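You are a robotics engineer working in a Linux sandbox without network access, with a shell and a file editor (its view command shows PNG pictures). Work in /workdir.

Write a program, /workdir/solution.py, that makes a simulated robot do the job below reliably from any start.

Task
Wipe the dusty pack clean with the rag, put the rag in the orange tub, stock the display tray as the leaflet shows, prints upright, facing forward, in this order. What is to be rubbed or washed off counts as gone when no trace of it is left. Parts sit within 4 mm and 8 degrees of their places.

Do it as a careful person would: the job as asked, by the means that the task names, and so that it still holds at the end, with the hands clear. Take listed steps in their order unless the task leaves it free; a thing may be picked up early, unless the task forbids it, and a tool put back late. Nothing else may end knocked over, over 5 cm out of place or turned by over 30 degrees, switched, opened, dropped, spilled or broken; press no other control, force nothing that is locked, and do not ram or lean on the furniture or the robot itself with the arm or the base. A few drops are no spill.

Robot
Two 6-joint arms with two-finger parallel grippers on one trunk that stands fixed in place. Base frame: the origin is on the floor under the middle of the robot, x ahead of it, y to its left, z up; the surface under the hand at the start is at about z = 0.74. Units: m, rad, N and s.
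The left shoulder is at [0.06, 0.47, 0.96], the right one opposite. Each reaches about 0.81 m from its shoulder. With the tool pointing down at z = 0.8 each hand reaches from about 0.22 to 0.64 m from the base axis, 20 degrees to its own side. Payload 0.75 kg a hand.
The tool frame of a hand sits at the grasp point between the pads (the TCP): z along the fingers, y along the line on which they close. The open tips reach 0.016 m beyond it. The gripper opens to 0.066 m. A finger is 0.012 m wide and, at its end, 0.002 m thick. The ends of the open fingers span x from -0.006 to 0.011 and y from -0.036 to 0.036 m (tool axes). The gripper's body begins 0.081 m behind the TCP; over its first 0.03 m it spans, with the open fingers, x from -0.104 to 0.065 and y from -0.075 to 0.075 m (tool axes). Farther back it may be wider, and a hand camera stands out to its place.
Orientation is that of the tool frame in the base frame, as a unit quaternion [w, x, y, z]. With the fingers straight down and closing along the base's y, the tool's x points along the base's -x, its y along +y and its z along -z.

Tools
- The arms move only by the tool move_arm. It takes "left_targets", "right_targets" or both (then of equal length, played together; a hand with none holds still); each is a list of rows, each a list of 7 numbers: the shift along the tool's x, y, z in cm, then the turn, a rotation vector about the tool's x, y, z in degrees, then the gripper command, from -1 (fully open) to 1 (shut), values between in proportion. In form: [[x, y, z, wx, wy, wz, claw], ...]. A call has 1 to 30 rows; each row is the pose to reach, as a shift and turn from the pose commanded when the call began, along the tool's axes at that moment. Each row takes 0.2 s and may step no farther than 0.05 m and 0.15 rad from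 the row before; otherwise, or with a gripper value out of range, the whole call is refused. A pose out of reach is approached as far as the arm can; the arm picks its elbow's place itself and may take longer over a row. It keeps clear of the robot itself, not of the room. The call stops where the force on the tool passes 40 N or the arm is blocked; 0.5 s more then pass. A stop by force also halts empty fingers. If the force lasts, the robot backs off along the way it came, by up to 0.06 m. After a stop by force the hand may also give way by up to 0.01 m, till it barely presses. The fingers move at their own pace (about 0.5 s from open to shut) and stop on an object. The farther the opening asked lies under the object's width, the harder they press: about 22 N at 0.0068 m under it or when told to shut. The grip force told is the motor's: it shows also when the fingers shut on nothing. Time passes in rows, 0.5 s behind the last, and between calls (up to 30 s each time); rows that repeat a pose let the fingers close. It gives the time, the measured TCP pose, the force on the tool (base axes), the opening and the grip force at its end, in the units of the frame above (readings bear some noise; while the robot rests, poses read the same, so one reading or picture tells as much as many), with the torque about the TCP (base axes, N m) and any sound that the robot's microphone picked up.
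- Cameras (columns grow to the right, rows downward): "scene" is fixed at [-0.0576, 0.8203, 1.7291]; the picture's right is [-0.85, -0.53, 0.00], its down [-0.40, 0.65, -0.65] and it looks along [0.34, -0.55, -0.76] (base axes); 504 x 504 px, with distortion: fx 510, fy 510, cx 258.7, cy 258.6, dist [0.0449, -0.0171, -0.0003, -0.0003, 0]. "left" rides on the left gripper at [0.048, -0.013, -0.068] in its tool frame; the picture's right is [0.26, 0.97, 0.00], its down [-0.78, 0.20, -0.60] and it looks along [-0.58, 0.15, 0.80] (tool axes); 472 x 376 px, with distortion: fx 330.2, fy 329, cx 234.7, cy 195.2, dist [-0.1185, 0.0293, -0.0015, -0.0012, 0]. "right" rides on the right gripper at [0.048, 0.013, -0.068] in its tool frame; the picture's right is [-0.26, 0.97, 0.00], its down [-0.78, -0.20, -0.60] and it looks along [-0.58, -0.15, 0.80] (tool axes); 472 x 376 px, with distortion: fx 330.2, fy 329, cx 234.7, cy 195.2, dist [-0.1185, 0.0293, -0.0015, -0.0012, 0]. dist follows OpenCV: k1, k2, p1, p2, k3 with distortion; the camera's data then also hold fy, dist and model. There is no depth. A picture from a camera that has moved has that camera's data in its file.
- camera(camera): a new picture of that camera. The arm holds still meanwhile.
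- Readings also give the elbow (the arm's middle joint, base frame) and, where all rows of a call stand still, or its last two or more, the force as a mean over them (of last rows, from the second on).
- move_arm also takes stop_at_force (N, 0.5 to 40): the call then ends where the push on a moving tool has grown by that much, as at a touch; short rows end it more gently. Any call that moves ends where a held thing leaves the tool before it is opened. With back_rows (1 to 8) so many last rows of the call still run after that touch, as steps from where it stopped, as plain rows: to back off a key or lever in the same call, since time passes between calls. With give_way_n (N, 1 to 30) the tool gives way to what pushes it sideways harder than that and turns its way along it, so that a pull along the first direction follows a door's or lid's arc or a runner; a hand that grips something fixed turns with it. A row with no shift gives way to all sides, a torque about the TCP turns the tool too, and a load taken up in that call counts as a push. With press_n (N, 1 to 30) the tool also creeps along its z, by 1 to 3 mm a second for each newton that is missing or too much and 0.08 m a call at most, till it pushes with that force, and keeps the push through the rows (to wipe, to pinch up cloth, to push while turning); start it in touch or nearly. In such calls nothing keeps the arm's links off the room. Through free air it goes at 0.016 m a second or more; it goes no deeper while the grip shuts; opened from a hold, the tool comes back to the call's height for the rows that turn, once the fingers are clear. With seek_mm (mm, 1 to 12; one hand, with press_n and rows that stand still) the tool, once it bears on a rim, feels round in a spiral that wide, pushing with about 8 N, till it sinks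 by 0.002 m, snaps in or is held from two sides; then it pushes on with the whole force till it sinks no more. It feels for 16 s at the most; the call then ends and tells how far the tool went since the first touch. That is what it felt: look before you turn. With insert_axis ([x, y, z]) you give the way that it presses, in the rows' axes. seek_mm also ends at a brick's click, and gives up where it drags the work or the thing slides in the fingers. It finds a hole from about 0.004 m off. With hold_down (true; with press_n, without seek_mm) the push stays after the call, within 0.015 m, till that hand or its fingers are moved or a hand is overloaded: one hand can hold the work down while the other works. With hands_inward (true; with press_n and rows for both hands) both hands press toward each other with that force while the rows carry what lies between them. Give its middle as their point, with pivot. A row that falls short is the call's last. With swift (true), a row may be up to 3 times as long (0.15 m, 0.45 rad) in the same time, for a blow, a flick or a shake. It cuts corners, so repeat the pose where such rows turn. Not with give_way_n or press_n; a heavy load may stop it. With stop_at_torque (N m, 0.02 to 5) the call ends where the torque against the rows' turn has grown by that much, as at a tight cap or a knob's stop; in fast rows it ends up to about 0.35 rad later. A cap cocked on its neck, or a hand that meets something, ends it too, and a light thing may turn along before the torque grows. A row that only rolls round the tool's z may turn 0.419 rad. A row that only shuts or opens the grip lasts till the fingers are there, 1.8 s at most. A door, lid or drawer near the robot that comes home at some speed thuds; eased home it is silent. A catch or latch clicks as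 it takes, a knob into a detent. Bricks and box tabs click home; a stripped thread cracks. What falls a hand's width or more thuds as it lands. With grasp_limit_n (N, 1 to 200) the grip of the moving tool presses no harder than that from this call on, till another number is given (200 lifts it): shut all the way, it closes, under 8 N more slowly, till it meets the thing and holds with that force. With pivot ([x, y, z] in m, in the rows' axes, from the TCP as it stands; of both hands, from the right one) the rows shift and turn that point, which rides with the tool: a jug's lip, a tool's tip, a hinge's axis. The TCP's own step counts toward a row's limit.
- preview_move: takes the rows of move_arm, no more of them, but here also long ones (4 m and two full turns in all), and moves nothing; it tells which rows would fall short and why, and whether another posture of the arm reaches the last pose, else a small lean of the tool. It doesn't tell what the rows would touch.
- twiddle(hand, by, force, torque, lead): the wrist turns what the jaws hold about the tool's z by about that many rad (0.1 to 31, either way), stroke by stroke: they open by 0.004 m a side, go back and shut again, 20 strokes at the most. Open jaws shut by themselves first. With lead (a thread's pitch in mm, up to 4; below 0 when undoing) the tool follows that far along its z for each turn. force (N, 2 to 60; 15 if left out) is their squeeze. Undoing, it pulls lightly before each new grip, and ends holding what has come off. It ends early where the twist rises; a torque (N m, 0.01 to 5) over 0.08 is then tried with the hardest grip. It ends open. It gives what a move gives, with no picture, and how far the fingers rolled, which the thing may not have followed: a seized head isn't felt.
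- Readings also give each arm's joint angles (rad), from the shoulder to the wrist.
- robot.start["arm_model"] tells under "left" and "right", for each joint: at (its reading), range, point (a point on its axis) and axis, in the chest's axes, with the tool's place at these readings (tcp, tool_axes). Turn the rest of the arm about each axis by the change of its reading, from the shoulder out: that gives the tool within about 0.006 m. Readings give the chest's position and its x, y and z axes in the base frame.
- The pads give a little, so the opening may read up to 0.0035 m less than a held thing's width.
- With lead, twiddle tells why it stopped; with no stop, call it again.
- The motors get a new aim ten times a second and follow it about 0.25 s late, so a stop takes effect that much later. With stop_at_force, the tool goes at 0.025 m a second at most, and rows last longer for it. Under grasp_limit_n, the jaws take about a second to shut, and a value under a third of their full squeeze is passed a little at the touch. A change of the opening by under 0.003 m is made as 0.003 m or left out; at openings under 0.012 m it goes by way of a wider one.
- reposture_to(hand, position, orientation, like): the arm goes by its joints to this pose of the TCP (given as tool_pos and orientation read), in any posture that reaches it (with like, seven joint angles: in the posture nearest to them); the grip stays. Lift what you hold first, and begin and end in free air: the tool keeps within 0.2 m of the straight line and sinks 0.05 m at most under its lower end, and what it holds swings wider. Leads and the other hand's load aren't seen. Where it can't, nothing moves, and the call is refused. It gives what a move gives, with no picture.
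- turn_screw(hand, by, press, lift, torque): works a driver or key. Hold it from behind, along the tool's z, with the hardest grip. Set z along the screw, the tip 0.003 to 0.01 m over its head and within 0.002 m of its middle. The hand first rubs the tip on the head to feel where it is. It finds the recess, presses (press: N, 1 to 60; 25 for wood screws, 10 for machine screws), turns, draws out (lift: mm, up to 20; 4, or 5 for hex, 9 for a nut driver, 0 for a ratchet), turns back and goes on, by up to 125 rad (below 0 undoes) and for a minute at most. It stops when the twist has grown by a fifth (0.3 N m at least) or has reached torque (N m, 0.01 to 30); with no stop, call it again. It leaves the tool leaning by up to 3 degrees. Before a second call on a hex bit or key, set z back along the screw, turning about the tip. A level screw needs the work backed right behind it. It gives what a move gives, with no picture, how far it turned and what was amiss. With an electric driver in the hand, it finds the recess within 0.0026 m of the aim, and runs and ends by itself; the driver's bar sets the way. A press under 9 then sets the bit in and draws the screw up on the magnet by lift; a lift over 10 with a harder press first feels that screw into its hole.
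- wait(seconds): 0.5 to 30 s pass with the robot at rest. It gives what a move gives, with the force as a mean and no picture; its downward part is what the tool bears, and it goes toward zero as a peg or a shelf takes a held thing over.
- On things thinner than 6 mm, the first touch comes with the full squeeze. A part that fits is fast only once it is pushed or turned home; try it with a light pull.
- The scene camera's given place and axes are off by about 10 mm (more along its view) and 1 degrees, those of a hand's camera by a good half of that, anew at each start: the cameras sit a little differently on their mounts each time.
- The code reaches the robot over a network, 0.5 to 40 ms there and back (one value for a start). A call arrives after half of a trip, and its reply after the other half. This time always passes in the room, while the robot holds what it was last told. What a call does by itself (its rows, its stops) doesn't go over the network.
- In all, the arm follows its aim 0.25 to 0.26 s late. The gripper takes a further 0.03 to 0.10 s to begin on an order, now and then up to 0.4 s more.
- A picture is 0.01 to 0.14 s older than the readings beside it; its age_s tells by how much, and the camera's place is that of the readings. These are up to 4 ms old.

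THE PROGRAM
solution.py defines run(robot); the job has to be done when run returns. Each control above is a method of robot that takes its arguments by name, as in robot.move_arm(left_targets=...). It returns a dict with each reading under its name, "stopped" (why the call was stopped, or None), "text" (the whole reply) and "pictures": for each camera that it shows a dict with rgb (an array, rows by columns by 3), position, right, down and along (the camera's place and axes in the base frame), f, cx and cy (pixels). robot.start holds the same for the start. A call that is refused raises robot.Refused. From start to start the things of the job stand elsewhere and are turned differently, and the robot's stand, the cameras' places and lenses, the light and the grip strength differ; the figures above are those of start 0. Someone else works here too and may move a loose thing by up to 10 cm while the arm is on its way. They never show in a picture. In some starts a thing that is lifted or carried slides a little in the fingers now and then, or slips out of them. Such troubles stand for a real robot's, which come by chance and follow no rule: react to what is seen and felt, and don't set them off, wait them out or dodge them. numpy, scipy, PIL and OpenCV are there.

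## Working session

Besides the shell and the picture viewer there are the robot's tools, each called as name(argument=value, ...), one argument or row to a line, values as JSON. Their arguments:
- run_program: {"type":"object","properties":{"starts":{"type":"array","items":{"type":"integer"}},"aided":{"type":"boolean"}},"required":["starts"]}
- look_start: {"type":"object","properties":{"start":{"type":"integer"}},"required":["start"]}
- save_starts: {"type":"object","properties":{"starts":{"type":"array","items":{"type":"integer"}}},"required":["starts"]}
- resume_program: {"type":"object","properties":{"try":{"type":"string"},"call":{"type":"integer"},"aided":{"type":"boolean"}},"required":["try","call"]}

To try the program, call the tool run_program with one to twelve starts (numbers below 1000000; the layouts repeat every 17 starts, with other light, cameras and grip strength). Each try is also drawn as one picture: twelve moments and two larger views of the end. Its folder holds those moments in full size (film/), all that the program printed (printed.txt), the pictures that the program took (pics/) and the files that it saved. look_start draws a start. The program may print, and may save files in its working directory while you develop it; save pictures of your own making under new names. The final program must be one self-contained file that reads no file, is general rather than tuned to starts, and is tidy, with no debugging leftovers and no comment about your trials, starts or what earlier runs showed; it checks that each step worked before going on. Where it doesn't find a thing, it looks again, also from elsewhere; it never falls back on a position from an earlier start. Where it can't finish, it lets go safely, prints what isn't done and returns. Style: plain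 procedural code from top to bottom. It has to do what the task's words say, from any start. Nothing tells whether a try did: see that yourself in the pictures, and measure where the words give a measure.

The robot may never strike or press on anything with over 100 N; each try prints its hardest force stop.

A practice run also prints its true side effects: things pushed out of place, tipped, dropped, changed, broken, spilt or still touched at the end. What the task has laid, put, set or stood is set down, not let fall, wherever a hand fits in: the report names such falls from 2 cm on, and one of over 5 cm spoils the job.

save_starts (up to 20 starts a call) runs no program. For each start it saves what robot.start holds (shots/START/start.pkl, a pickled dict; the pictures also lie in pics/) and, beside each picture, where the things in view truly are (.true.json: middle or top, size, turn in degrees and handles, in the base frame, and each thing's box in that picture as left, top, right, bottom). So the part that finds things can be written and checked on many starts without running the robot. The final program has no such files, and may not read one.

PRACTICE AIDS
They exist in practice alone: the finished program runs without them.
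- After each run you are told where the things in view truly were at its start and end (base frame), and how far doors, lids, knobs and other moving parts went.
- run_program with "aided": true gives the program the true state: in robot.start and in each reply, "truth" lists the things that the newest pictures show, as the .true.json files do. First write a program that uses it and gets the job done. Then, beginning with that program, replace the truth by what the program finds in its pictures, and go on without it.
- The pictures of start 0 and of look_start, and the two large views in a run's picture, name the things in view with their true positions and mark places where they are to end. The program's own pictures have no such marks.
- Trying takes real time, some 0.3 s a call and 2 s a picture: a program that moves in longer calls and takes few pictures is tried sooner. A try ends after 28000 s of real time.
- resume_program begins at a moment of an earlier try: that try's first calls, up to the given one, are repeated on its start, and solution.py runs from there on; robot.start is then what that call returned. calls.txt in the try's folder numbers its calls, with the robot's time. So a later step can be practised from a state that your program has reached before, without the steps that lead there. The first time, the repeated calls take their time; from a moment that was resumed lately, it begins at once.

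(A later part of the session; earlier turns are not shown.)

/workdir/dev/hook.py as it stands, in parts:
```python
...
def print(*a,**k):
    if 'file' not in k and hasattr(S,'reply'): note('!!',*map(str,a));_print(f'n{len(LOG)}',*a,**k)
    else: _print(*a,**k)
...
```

View /workdir/tmp/a.png

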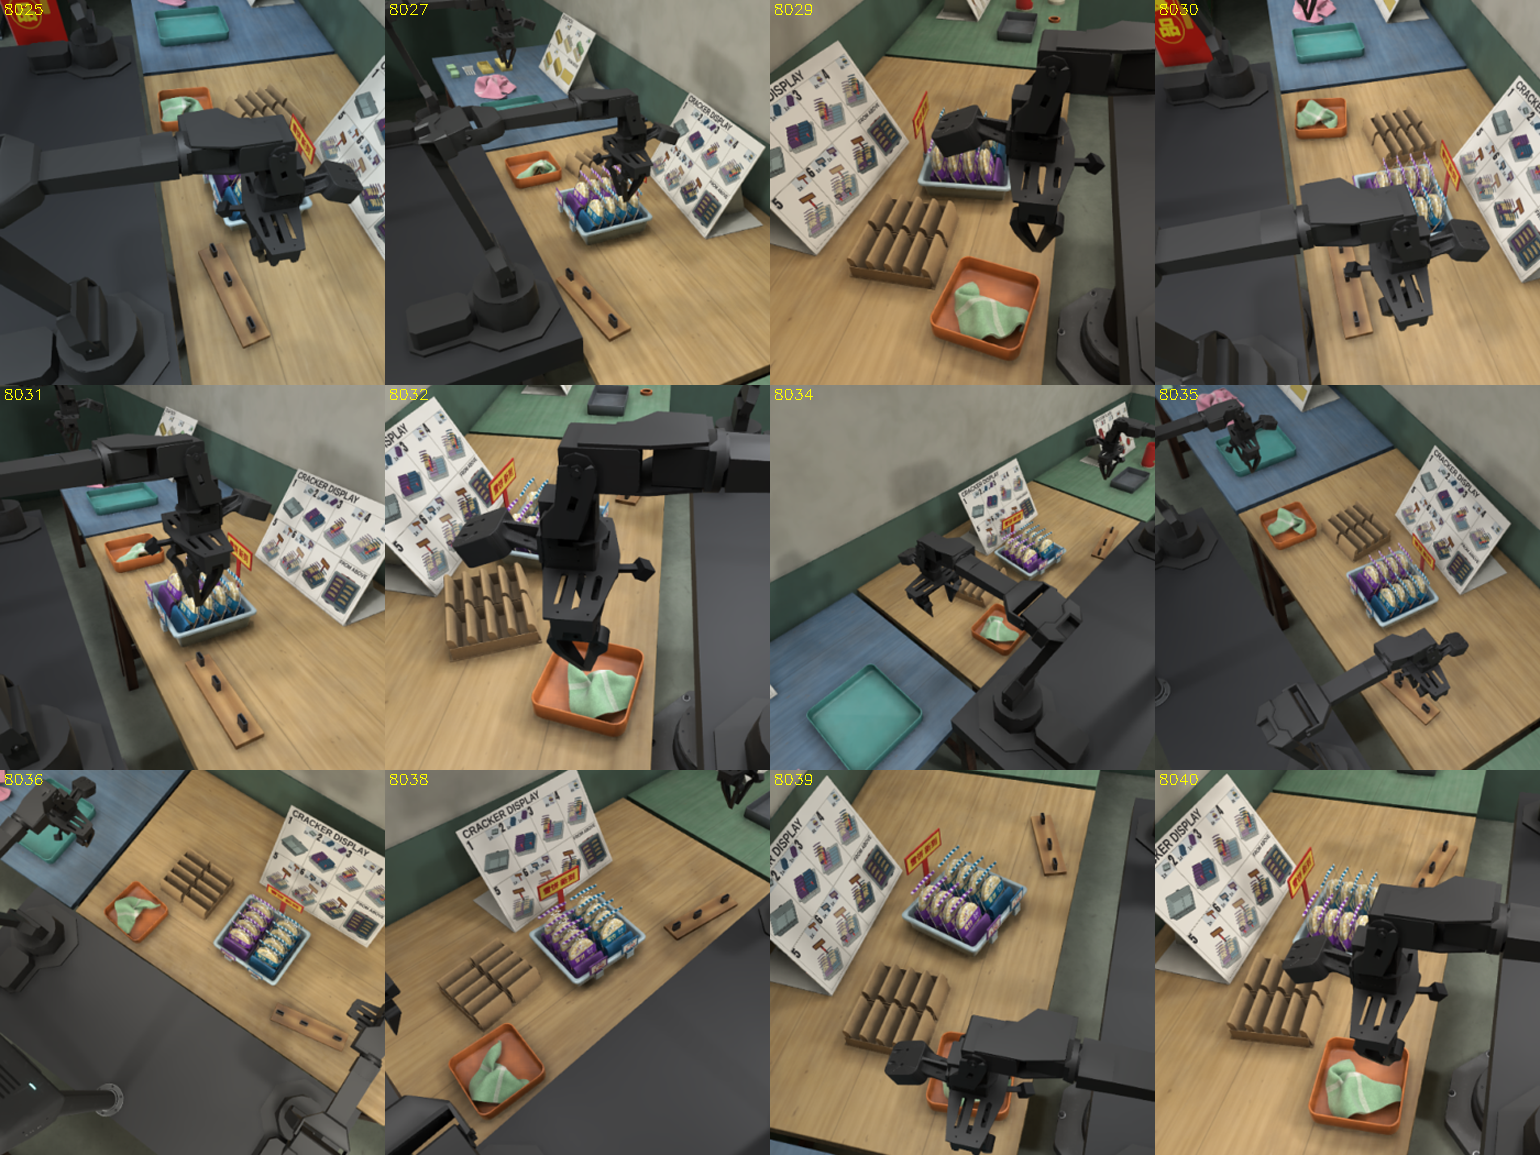

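```bash
cd /workdir && grep -h " final " runs/*/notes.txt | grep -o "si[0-9.]*\(([^)]*)\)\?" | sort | uniq -c | sort -k2 | tail -25 | awk '{printf "%s x%s; ",$2,$1}'; echo; grep -n "SOCKETS =" -A2 src/*.py; grep -n "def card_shape" -A12 src/s2_shapes.py; grep -n "def tray_shape" -A26 src/s2_shapes.py; python3 tmp/pics.py 049_start8025 542 621 4 0.8; ls runs/049_start8027/pics | grep png | tail -22 | tr '\n' ' '
```

```text
si x50; si0.7 x5; si0.8 x13; si0.9 x4; si1.0 x3; si1.1 x3; si1.2 x5; si1.3 x7; si1.4 x3; si1.5 x4; si1.6 x1; si1.7 x2; si1.9 x2; si2.1 x1; si2.4 x1; si2.8(+0+3+1/-0/3) x1; si2.9(-0+3+1/-0/3) x3; si3.1(+1+3+1/-0/3) x2; si3.2(+0+3+1/-0/3) x2; si3.3(+1+3+1/-0/3) x1; si3.3(-1-3+1/-0/3) x1; si3.4(-1-3+1/-0/3) x1; 
src/s2_shapes.py:70:SOCKETS = {"purple ticket": (-52, -112.3), "blue ticket": (52, -112.3), "sign": (0, 112.3)}
src/s2_shapes.py-71-
src/s2_shapes.py-72-
113:def card_shape(colour, half_width, bottom, top):
114-    """A sign or a ticket: a plate on a flat stem."""
115-    return shape(colour, [box(-half_width, half_width, -1.5, 1.5, bottom, top), box(-9, 9, -1.5, 1.5, 0, bottom)],
116-                 step=3, strict=0.3, slack=0.0008)
117-
118-
119-def label_shape():
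120-    """A ticket known by its white label, for where its outline is lost against the racks."""
121-    plate = [box(-28, 28, -1.4, 1.5, 25, 60), box(-9, 9, -1.4, 1.5, 0, 25)]
122-    return shape("label", [box(-23.3, 23.3, -1.6, -1.5, 28.5, 55)], plate, 2, printed=True)
123-
124-
125-def leaflet_shape():
78:def tray_shape():
79-    rim = sum((rounded(121.5 - inset, 107.5 - inset, 12.6 - inset, z)
80-               for inset, z in ((0.6, 47.8), (0, 49.8), (0.3, 52.9), (3.7, 55))), [])
81-    sockets = [box(x - 12, x + 12, y - 4.3, y + 4.3, 31.2, 54.4) for x, y in SOCKETS.values()]
82-    body = rounded(103, 87.8, 4, 0) + rounded(113, 97.8, 7, 48)
83-    return shape("grey", [rim] + sockets, [body], apart=3, solid=walls(121.5, 107.5, 11, 55) + sockets,
84-                 hiding=walls(121.5, 107.5, 10, 55))
85-
86-
87-def tub_shape():
88-    body = rounded(73, 73, 14, 0) + rounded(77.5, 77.5, 17.7, 5) + rounded(79.2, 79.2, 17.7, 37)
89-    return shape("orange", [body], solid=walls(79, 79, 3, 37))
90-
91-
92-def pack_shape():
93-    """A pillow pack, known by the stripes on its two crinkled seals and the band across its front."""
94-    stripes = (  # y and z of each stripe's middle, and the slopes of its y along x and z
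95-        (-0.8, 58.3, -0.22, -0.17), (-0.7, 59.8, 0.14, -0.05), (0.3, 60.0, 0.06, 0.14),
96-        (2.0, 58.7, 0.01, 0.11), (1.1, 58.9, -0.1, 0.06), (-0.3, 58.6, -0.05, -0.13),
97-        (-1.3, -58.1, -0.03, 0.18), (-0.9, -58.7, -0.06, 0.02), (-0.5, -58.4, 0.09, -0.02),
98-        (-0.7, -58.7, -0.07, 0.01), (0.3, -59.2, -0.01, 0.05), (-0.6, -59.2, -0.1, -0.06))
99-    corners = [(dx - 0.564 * dz, dy, dz) for dx in (-3.9, 3.9) for dy in (-0.3, 0.3) for dz in (-3.9, 3.9)]
100-    prints = [[(13.78 * (k % 6) - 31.9 + dx, y + dy + along * dx + up * dz, z + dz) for dx, dy, dz in corners]
101-              for k, (y, z, along, up) in enumerate(stripes)]
102-    band = ((-43.2, -1.6), (-30, -7.7), (-15, -7.3), (15, -7.1), (30, -7.8), (43.2, -1.1))
103-    for ends in zip(band, band[1:]):
104-        prints.append([(x, y + dy, z + 0.121 * x) for x, y in ends for dy in (-0.8, -0.3) for z in (-17.0, 8.9)])
538_left.png 541_right.png 549_left.png 550_right.png 557_left.png 566_left.png 575_left.png 578_left.png 581_right.png 584_right.png 592_left.png 593_right.png 600_left.png 609_left.png 612_left.png 616_right.png 619_right.png 626_left.png 627_right.png 634_left.png 643_left.png 646_left.png 
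```

View /workdir/tmp/b.png

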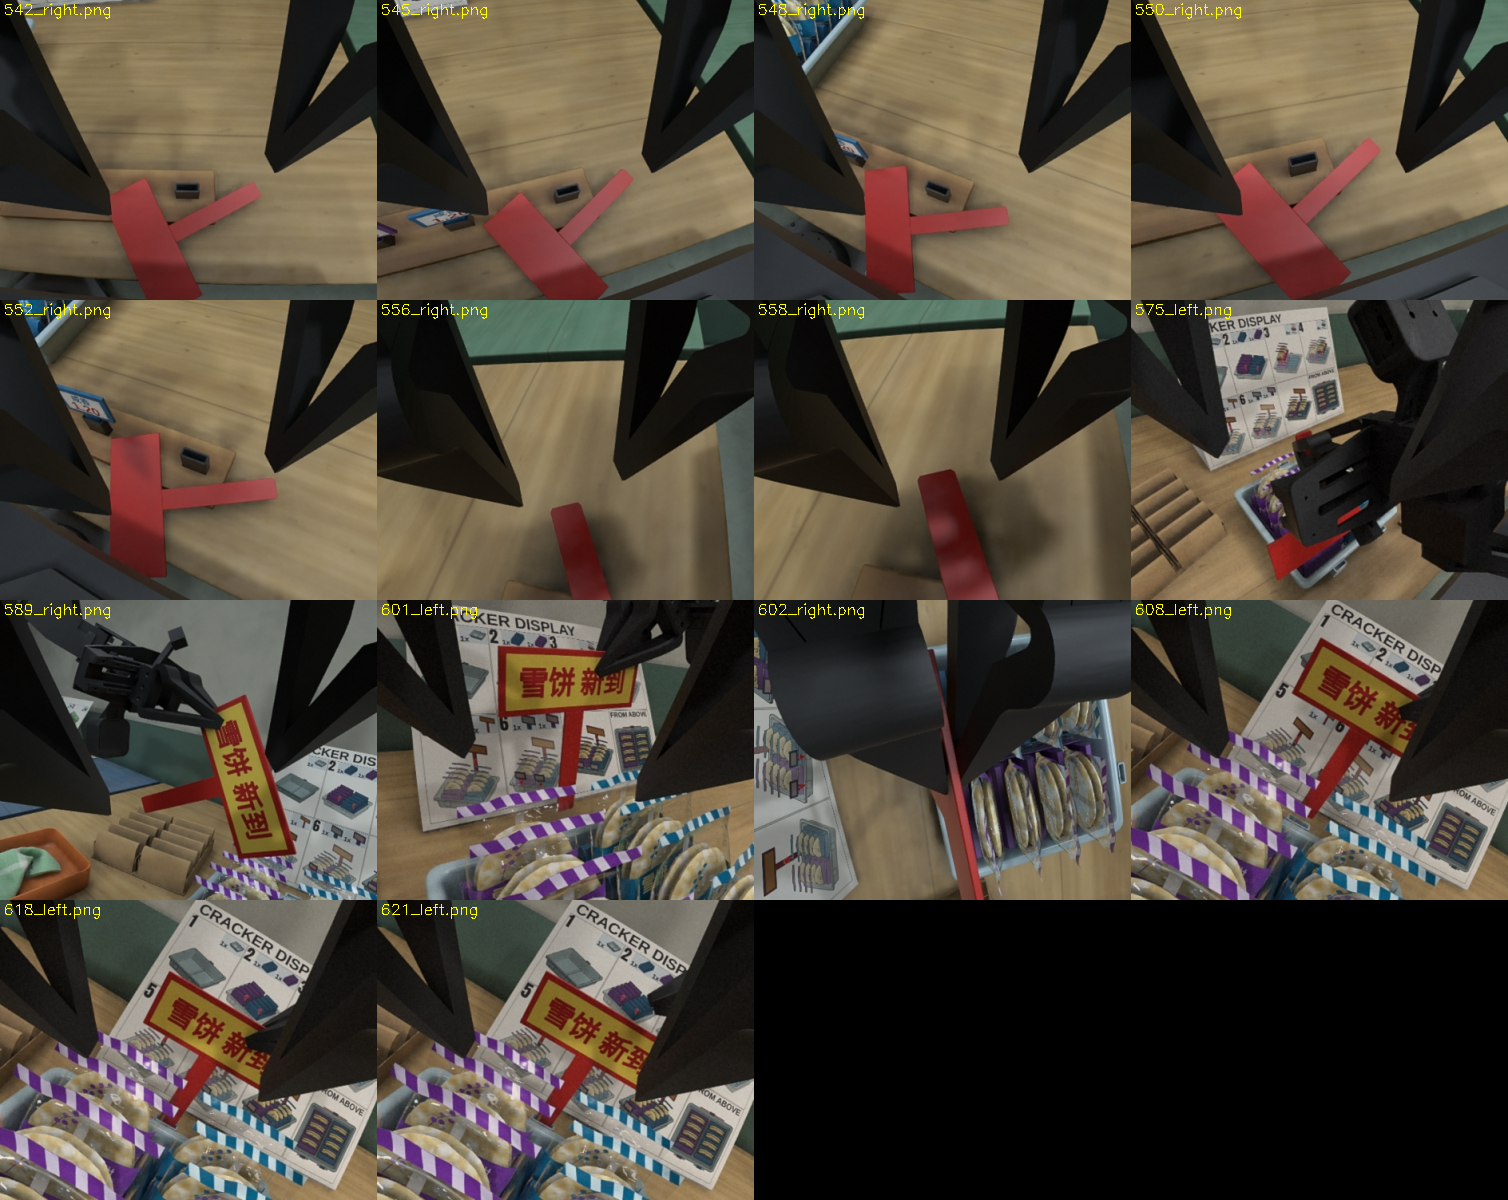

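```bash
cd /workdir && tail -1 runs/049_start8027/calls.txt && cat > solution.py <<'E'
import numpy as np
def run(robot):
    T={}
    for r in [robot.start]+[robot.camera(camera=c) for c in ("scene","left","right")]:
        for t in r.get("truth",[]): T[t["name"]]=t
    tray,sign=T["display tray"],T["red sign"]
    for t in (tray,sign): print({k:t[k] for k in ("name","centre","yaw","tilt") if k in t})
    w=np.radians(tray["yaw"]);d=(np.array(sign["centre"])-tray["centre"])[:2]*1000
    print("sign in tray frame, mm:",(d@np.array([[np.cos(w),-np.sin(w)],[np.sin(w),np.cos(w)]])).round(2))
E
```

```text
595 1169.1 s move_arm
```

resume_program(
  try="049_start8027",
  call=595,
  aided=true,
)

```text
start 8027: the program ran to its end; ended at 1169 s after 3 calls; force stops 0; side effects: none; picture: runs/050_start8027/film.png
truly, at the start (base frame, m): rag middle [0.282, 0.062, 0.752], its own corners [[0.368, 0.116, 0.747], [0.309, 0.059, 0.743], [0.225, -0.028, 0.743], [0.238, 0.119, 0.743]], 50% lying open; dusty pack middle [0.474, 0.066, 0.804], turned -89.0 degrees; tub top [0.321, 0.222, 0.744], turned -91.0 degrees; display tray middle [0.428, -0.122, 0.767], turned -90.0 degrees; purple rack middle [0.589, -0.563, 0.767], turned 102.0 degrees; new sweet cracker pack middle [0.508, 0.167, 0.804], turned -89.0 degrees; new sweet cracker pack middle [0.544, 0.168, 0.804], turned -89.0 degrees; new sweet cracker pack middle [0.582, 0.068, 0.804], turned -89.0 degrees; purple price ticket middle [0.247, -0.337, 0.785], turned -80.0 degrees; blue rack middle [0.463, -0.368, 0.767], turned 134.0 degrees; new salted cracker pack middle [0.472, 0.166, 0.804], turned -89.0 degrees; new salted cracker pack middle [0.51, 0.067, 0.804], turned -89.0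 degrees; new salted cracker pack middle [0.546, 0.068, 0.804], turned -89.0 degrees; new salted cracker pack middle [0.58, 0.168, 0.804], turned -89.0 degrees; blue price ticket middle [0.26, -0.416, 0.785], turned -80.0 degrees; red sign middle [0.281, -0.524, 0.83], turned -80.0 degrees
truly, at the end (base frame, m): rag middle [0.344, 0.217, 0.76], its own corners [[0.353, 0.149, 0.747], [0.348, 0.199, 0.754], [0.253, 0.202, 0.747], [0.385, 0.287, 0.747]], 46% lying open; dusty pack middle [0.492, -0.069, 0.807], turned -90.0 degrees; tub top [0.321, 0.222, 0.744], turned -91.0 degrees; display tray middle [0.428, -0.122, 0.767], turned -91.0 degrees; purple rack middle [0.429, -0.069, 0.77], turned -90.0 degrees; new sweet cracker pack middle [0.456, -0.069, 0.807], turned -90.0 degrees; new sweet cracker pack middle [0.42, -0.067, 0.807], turned -90.0 degrees; new sweet cracker pack middle [0.384, -0.067, 0.807], turned -90.0 degrees; purple price ticket middle [0.316, -0.068, 0.805], turned -91.0 degrees; blue rack middle [0.429, -0.173, 0.77], turned -91.0 degrees; new salted cracker pack middle [0.384, -0.172, 0.807], turned -91.0 degrees; new salted cracker pack middle [0.492, -0.172, 0.807], turned -91.0 degrees; new salted cracker pack middle [0.456, -0.172, 0.807], turned -91.0 degrees; new salted cracker pack middle [0.42, -0.173, 0.807], turned -91.0 degrees; blue price ticket middle [0.315, -0.172, 0.805], turned -91.0 degrees; red sign middle [0.537, -0.122, 0.85], turned -91.0 degrees
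{'name': 'display tray', 'centre': [0.428, -0.122, 0.767], 'yaw': -91.0, 'tilt': 0}
{'name': 'red sign', 'centre': [0.537, -0.122, 0.85], 'yaw': -91.0, 'tilt': 3}
sign in tray frame, mm: [ -1.9  108.98]
```

```bash
cd /workdir && cp tmp/final4.py solution.py && cmp solution.py runs/049_start8027/solution.py && echo "restored: identical to the file that ran in 049"; grep -n -E "^\s*(import|from) " solution.py; grep -n -i -E "note\(|truth|open\(|pickle|debug|trial|todo|start [0-9]|run [0-9]" solution.py; grep -n "#" solution.py | grep -v -- "-----"; python3 -m pyflakes solution.py 2>&1 | head -5
```

```text
restored: identical to the file that ran in 049
12:from types import SimpleNamespace
14:import cv2
15:import numpy as np
16:from numpy.linalg import inv, norm
17:from scipy.spatial import ConvexHull
18:from scipy.spatial.distance import cdist
19:from scipy.spatial.transform import Rotation
282:    stripes = (  # y and z of each stripe's middle, and the slopes of its y along x and z
487:BLOOM = 0.35  # pixels by which all edges of a thing may seem to lie too far out or in
531:    colours["grey"] = np.maximum(colours["grey"], filled_in(colours["grey"]) * ramp(bright, 225, 245))  # across glare
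1088:STANDING = {  # the hand that looks, from how far, yaws to try, turns that look alike, outline samples needed
1097:CARDS = {"sign": (90, 65, 100, 150), "purple ticket": (-100, 28, 25, 60),  # holder's x, half width, plate's bottom, top
1554:    if name == "carton":  # the packs' fine stripes blur from afar
1567:    if name in STANDING:  # a rack's fins are all alike, so most of it has to show
1743:CLEAN = 0.26  # the most that clean crackers vary in log brightness
2066:                if name in CARDS and M[2, 2] < -0.98:  # a card does not stand on its head: its stem is hidden in a holder
2273:DRIFT = 0.0005  # how far a rack shifts away from the right hand as it is set down
python3.13: No module named pyflakes
```

```bash
cd /workdir && cmp solution.py runs/049_start8040/solution.py && python3 -m py_compile solution.py && echo "solution.py is the file that ran the last 12 tries"
```

```text
solution.py is the file that ran the last 12 tries
```

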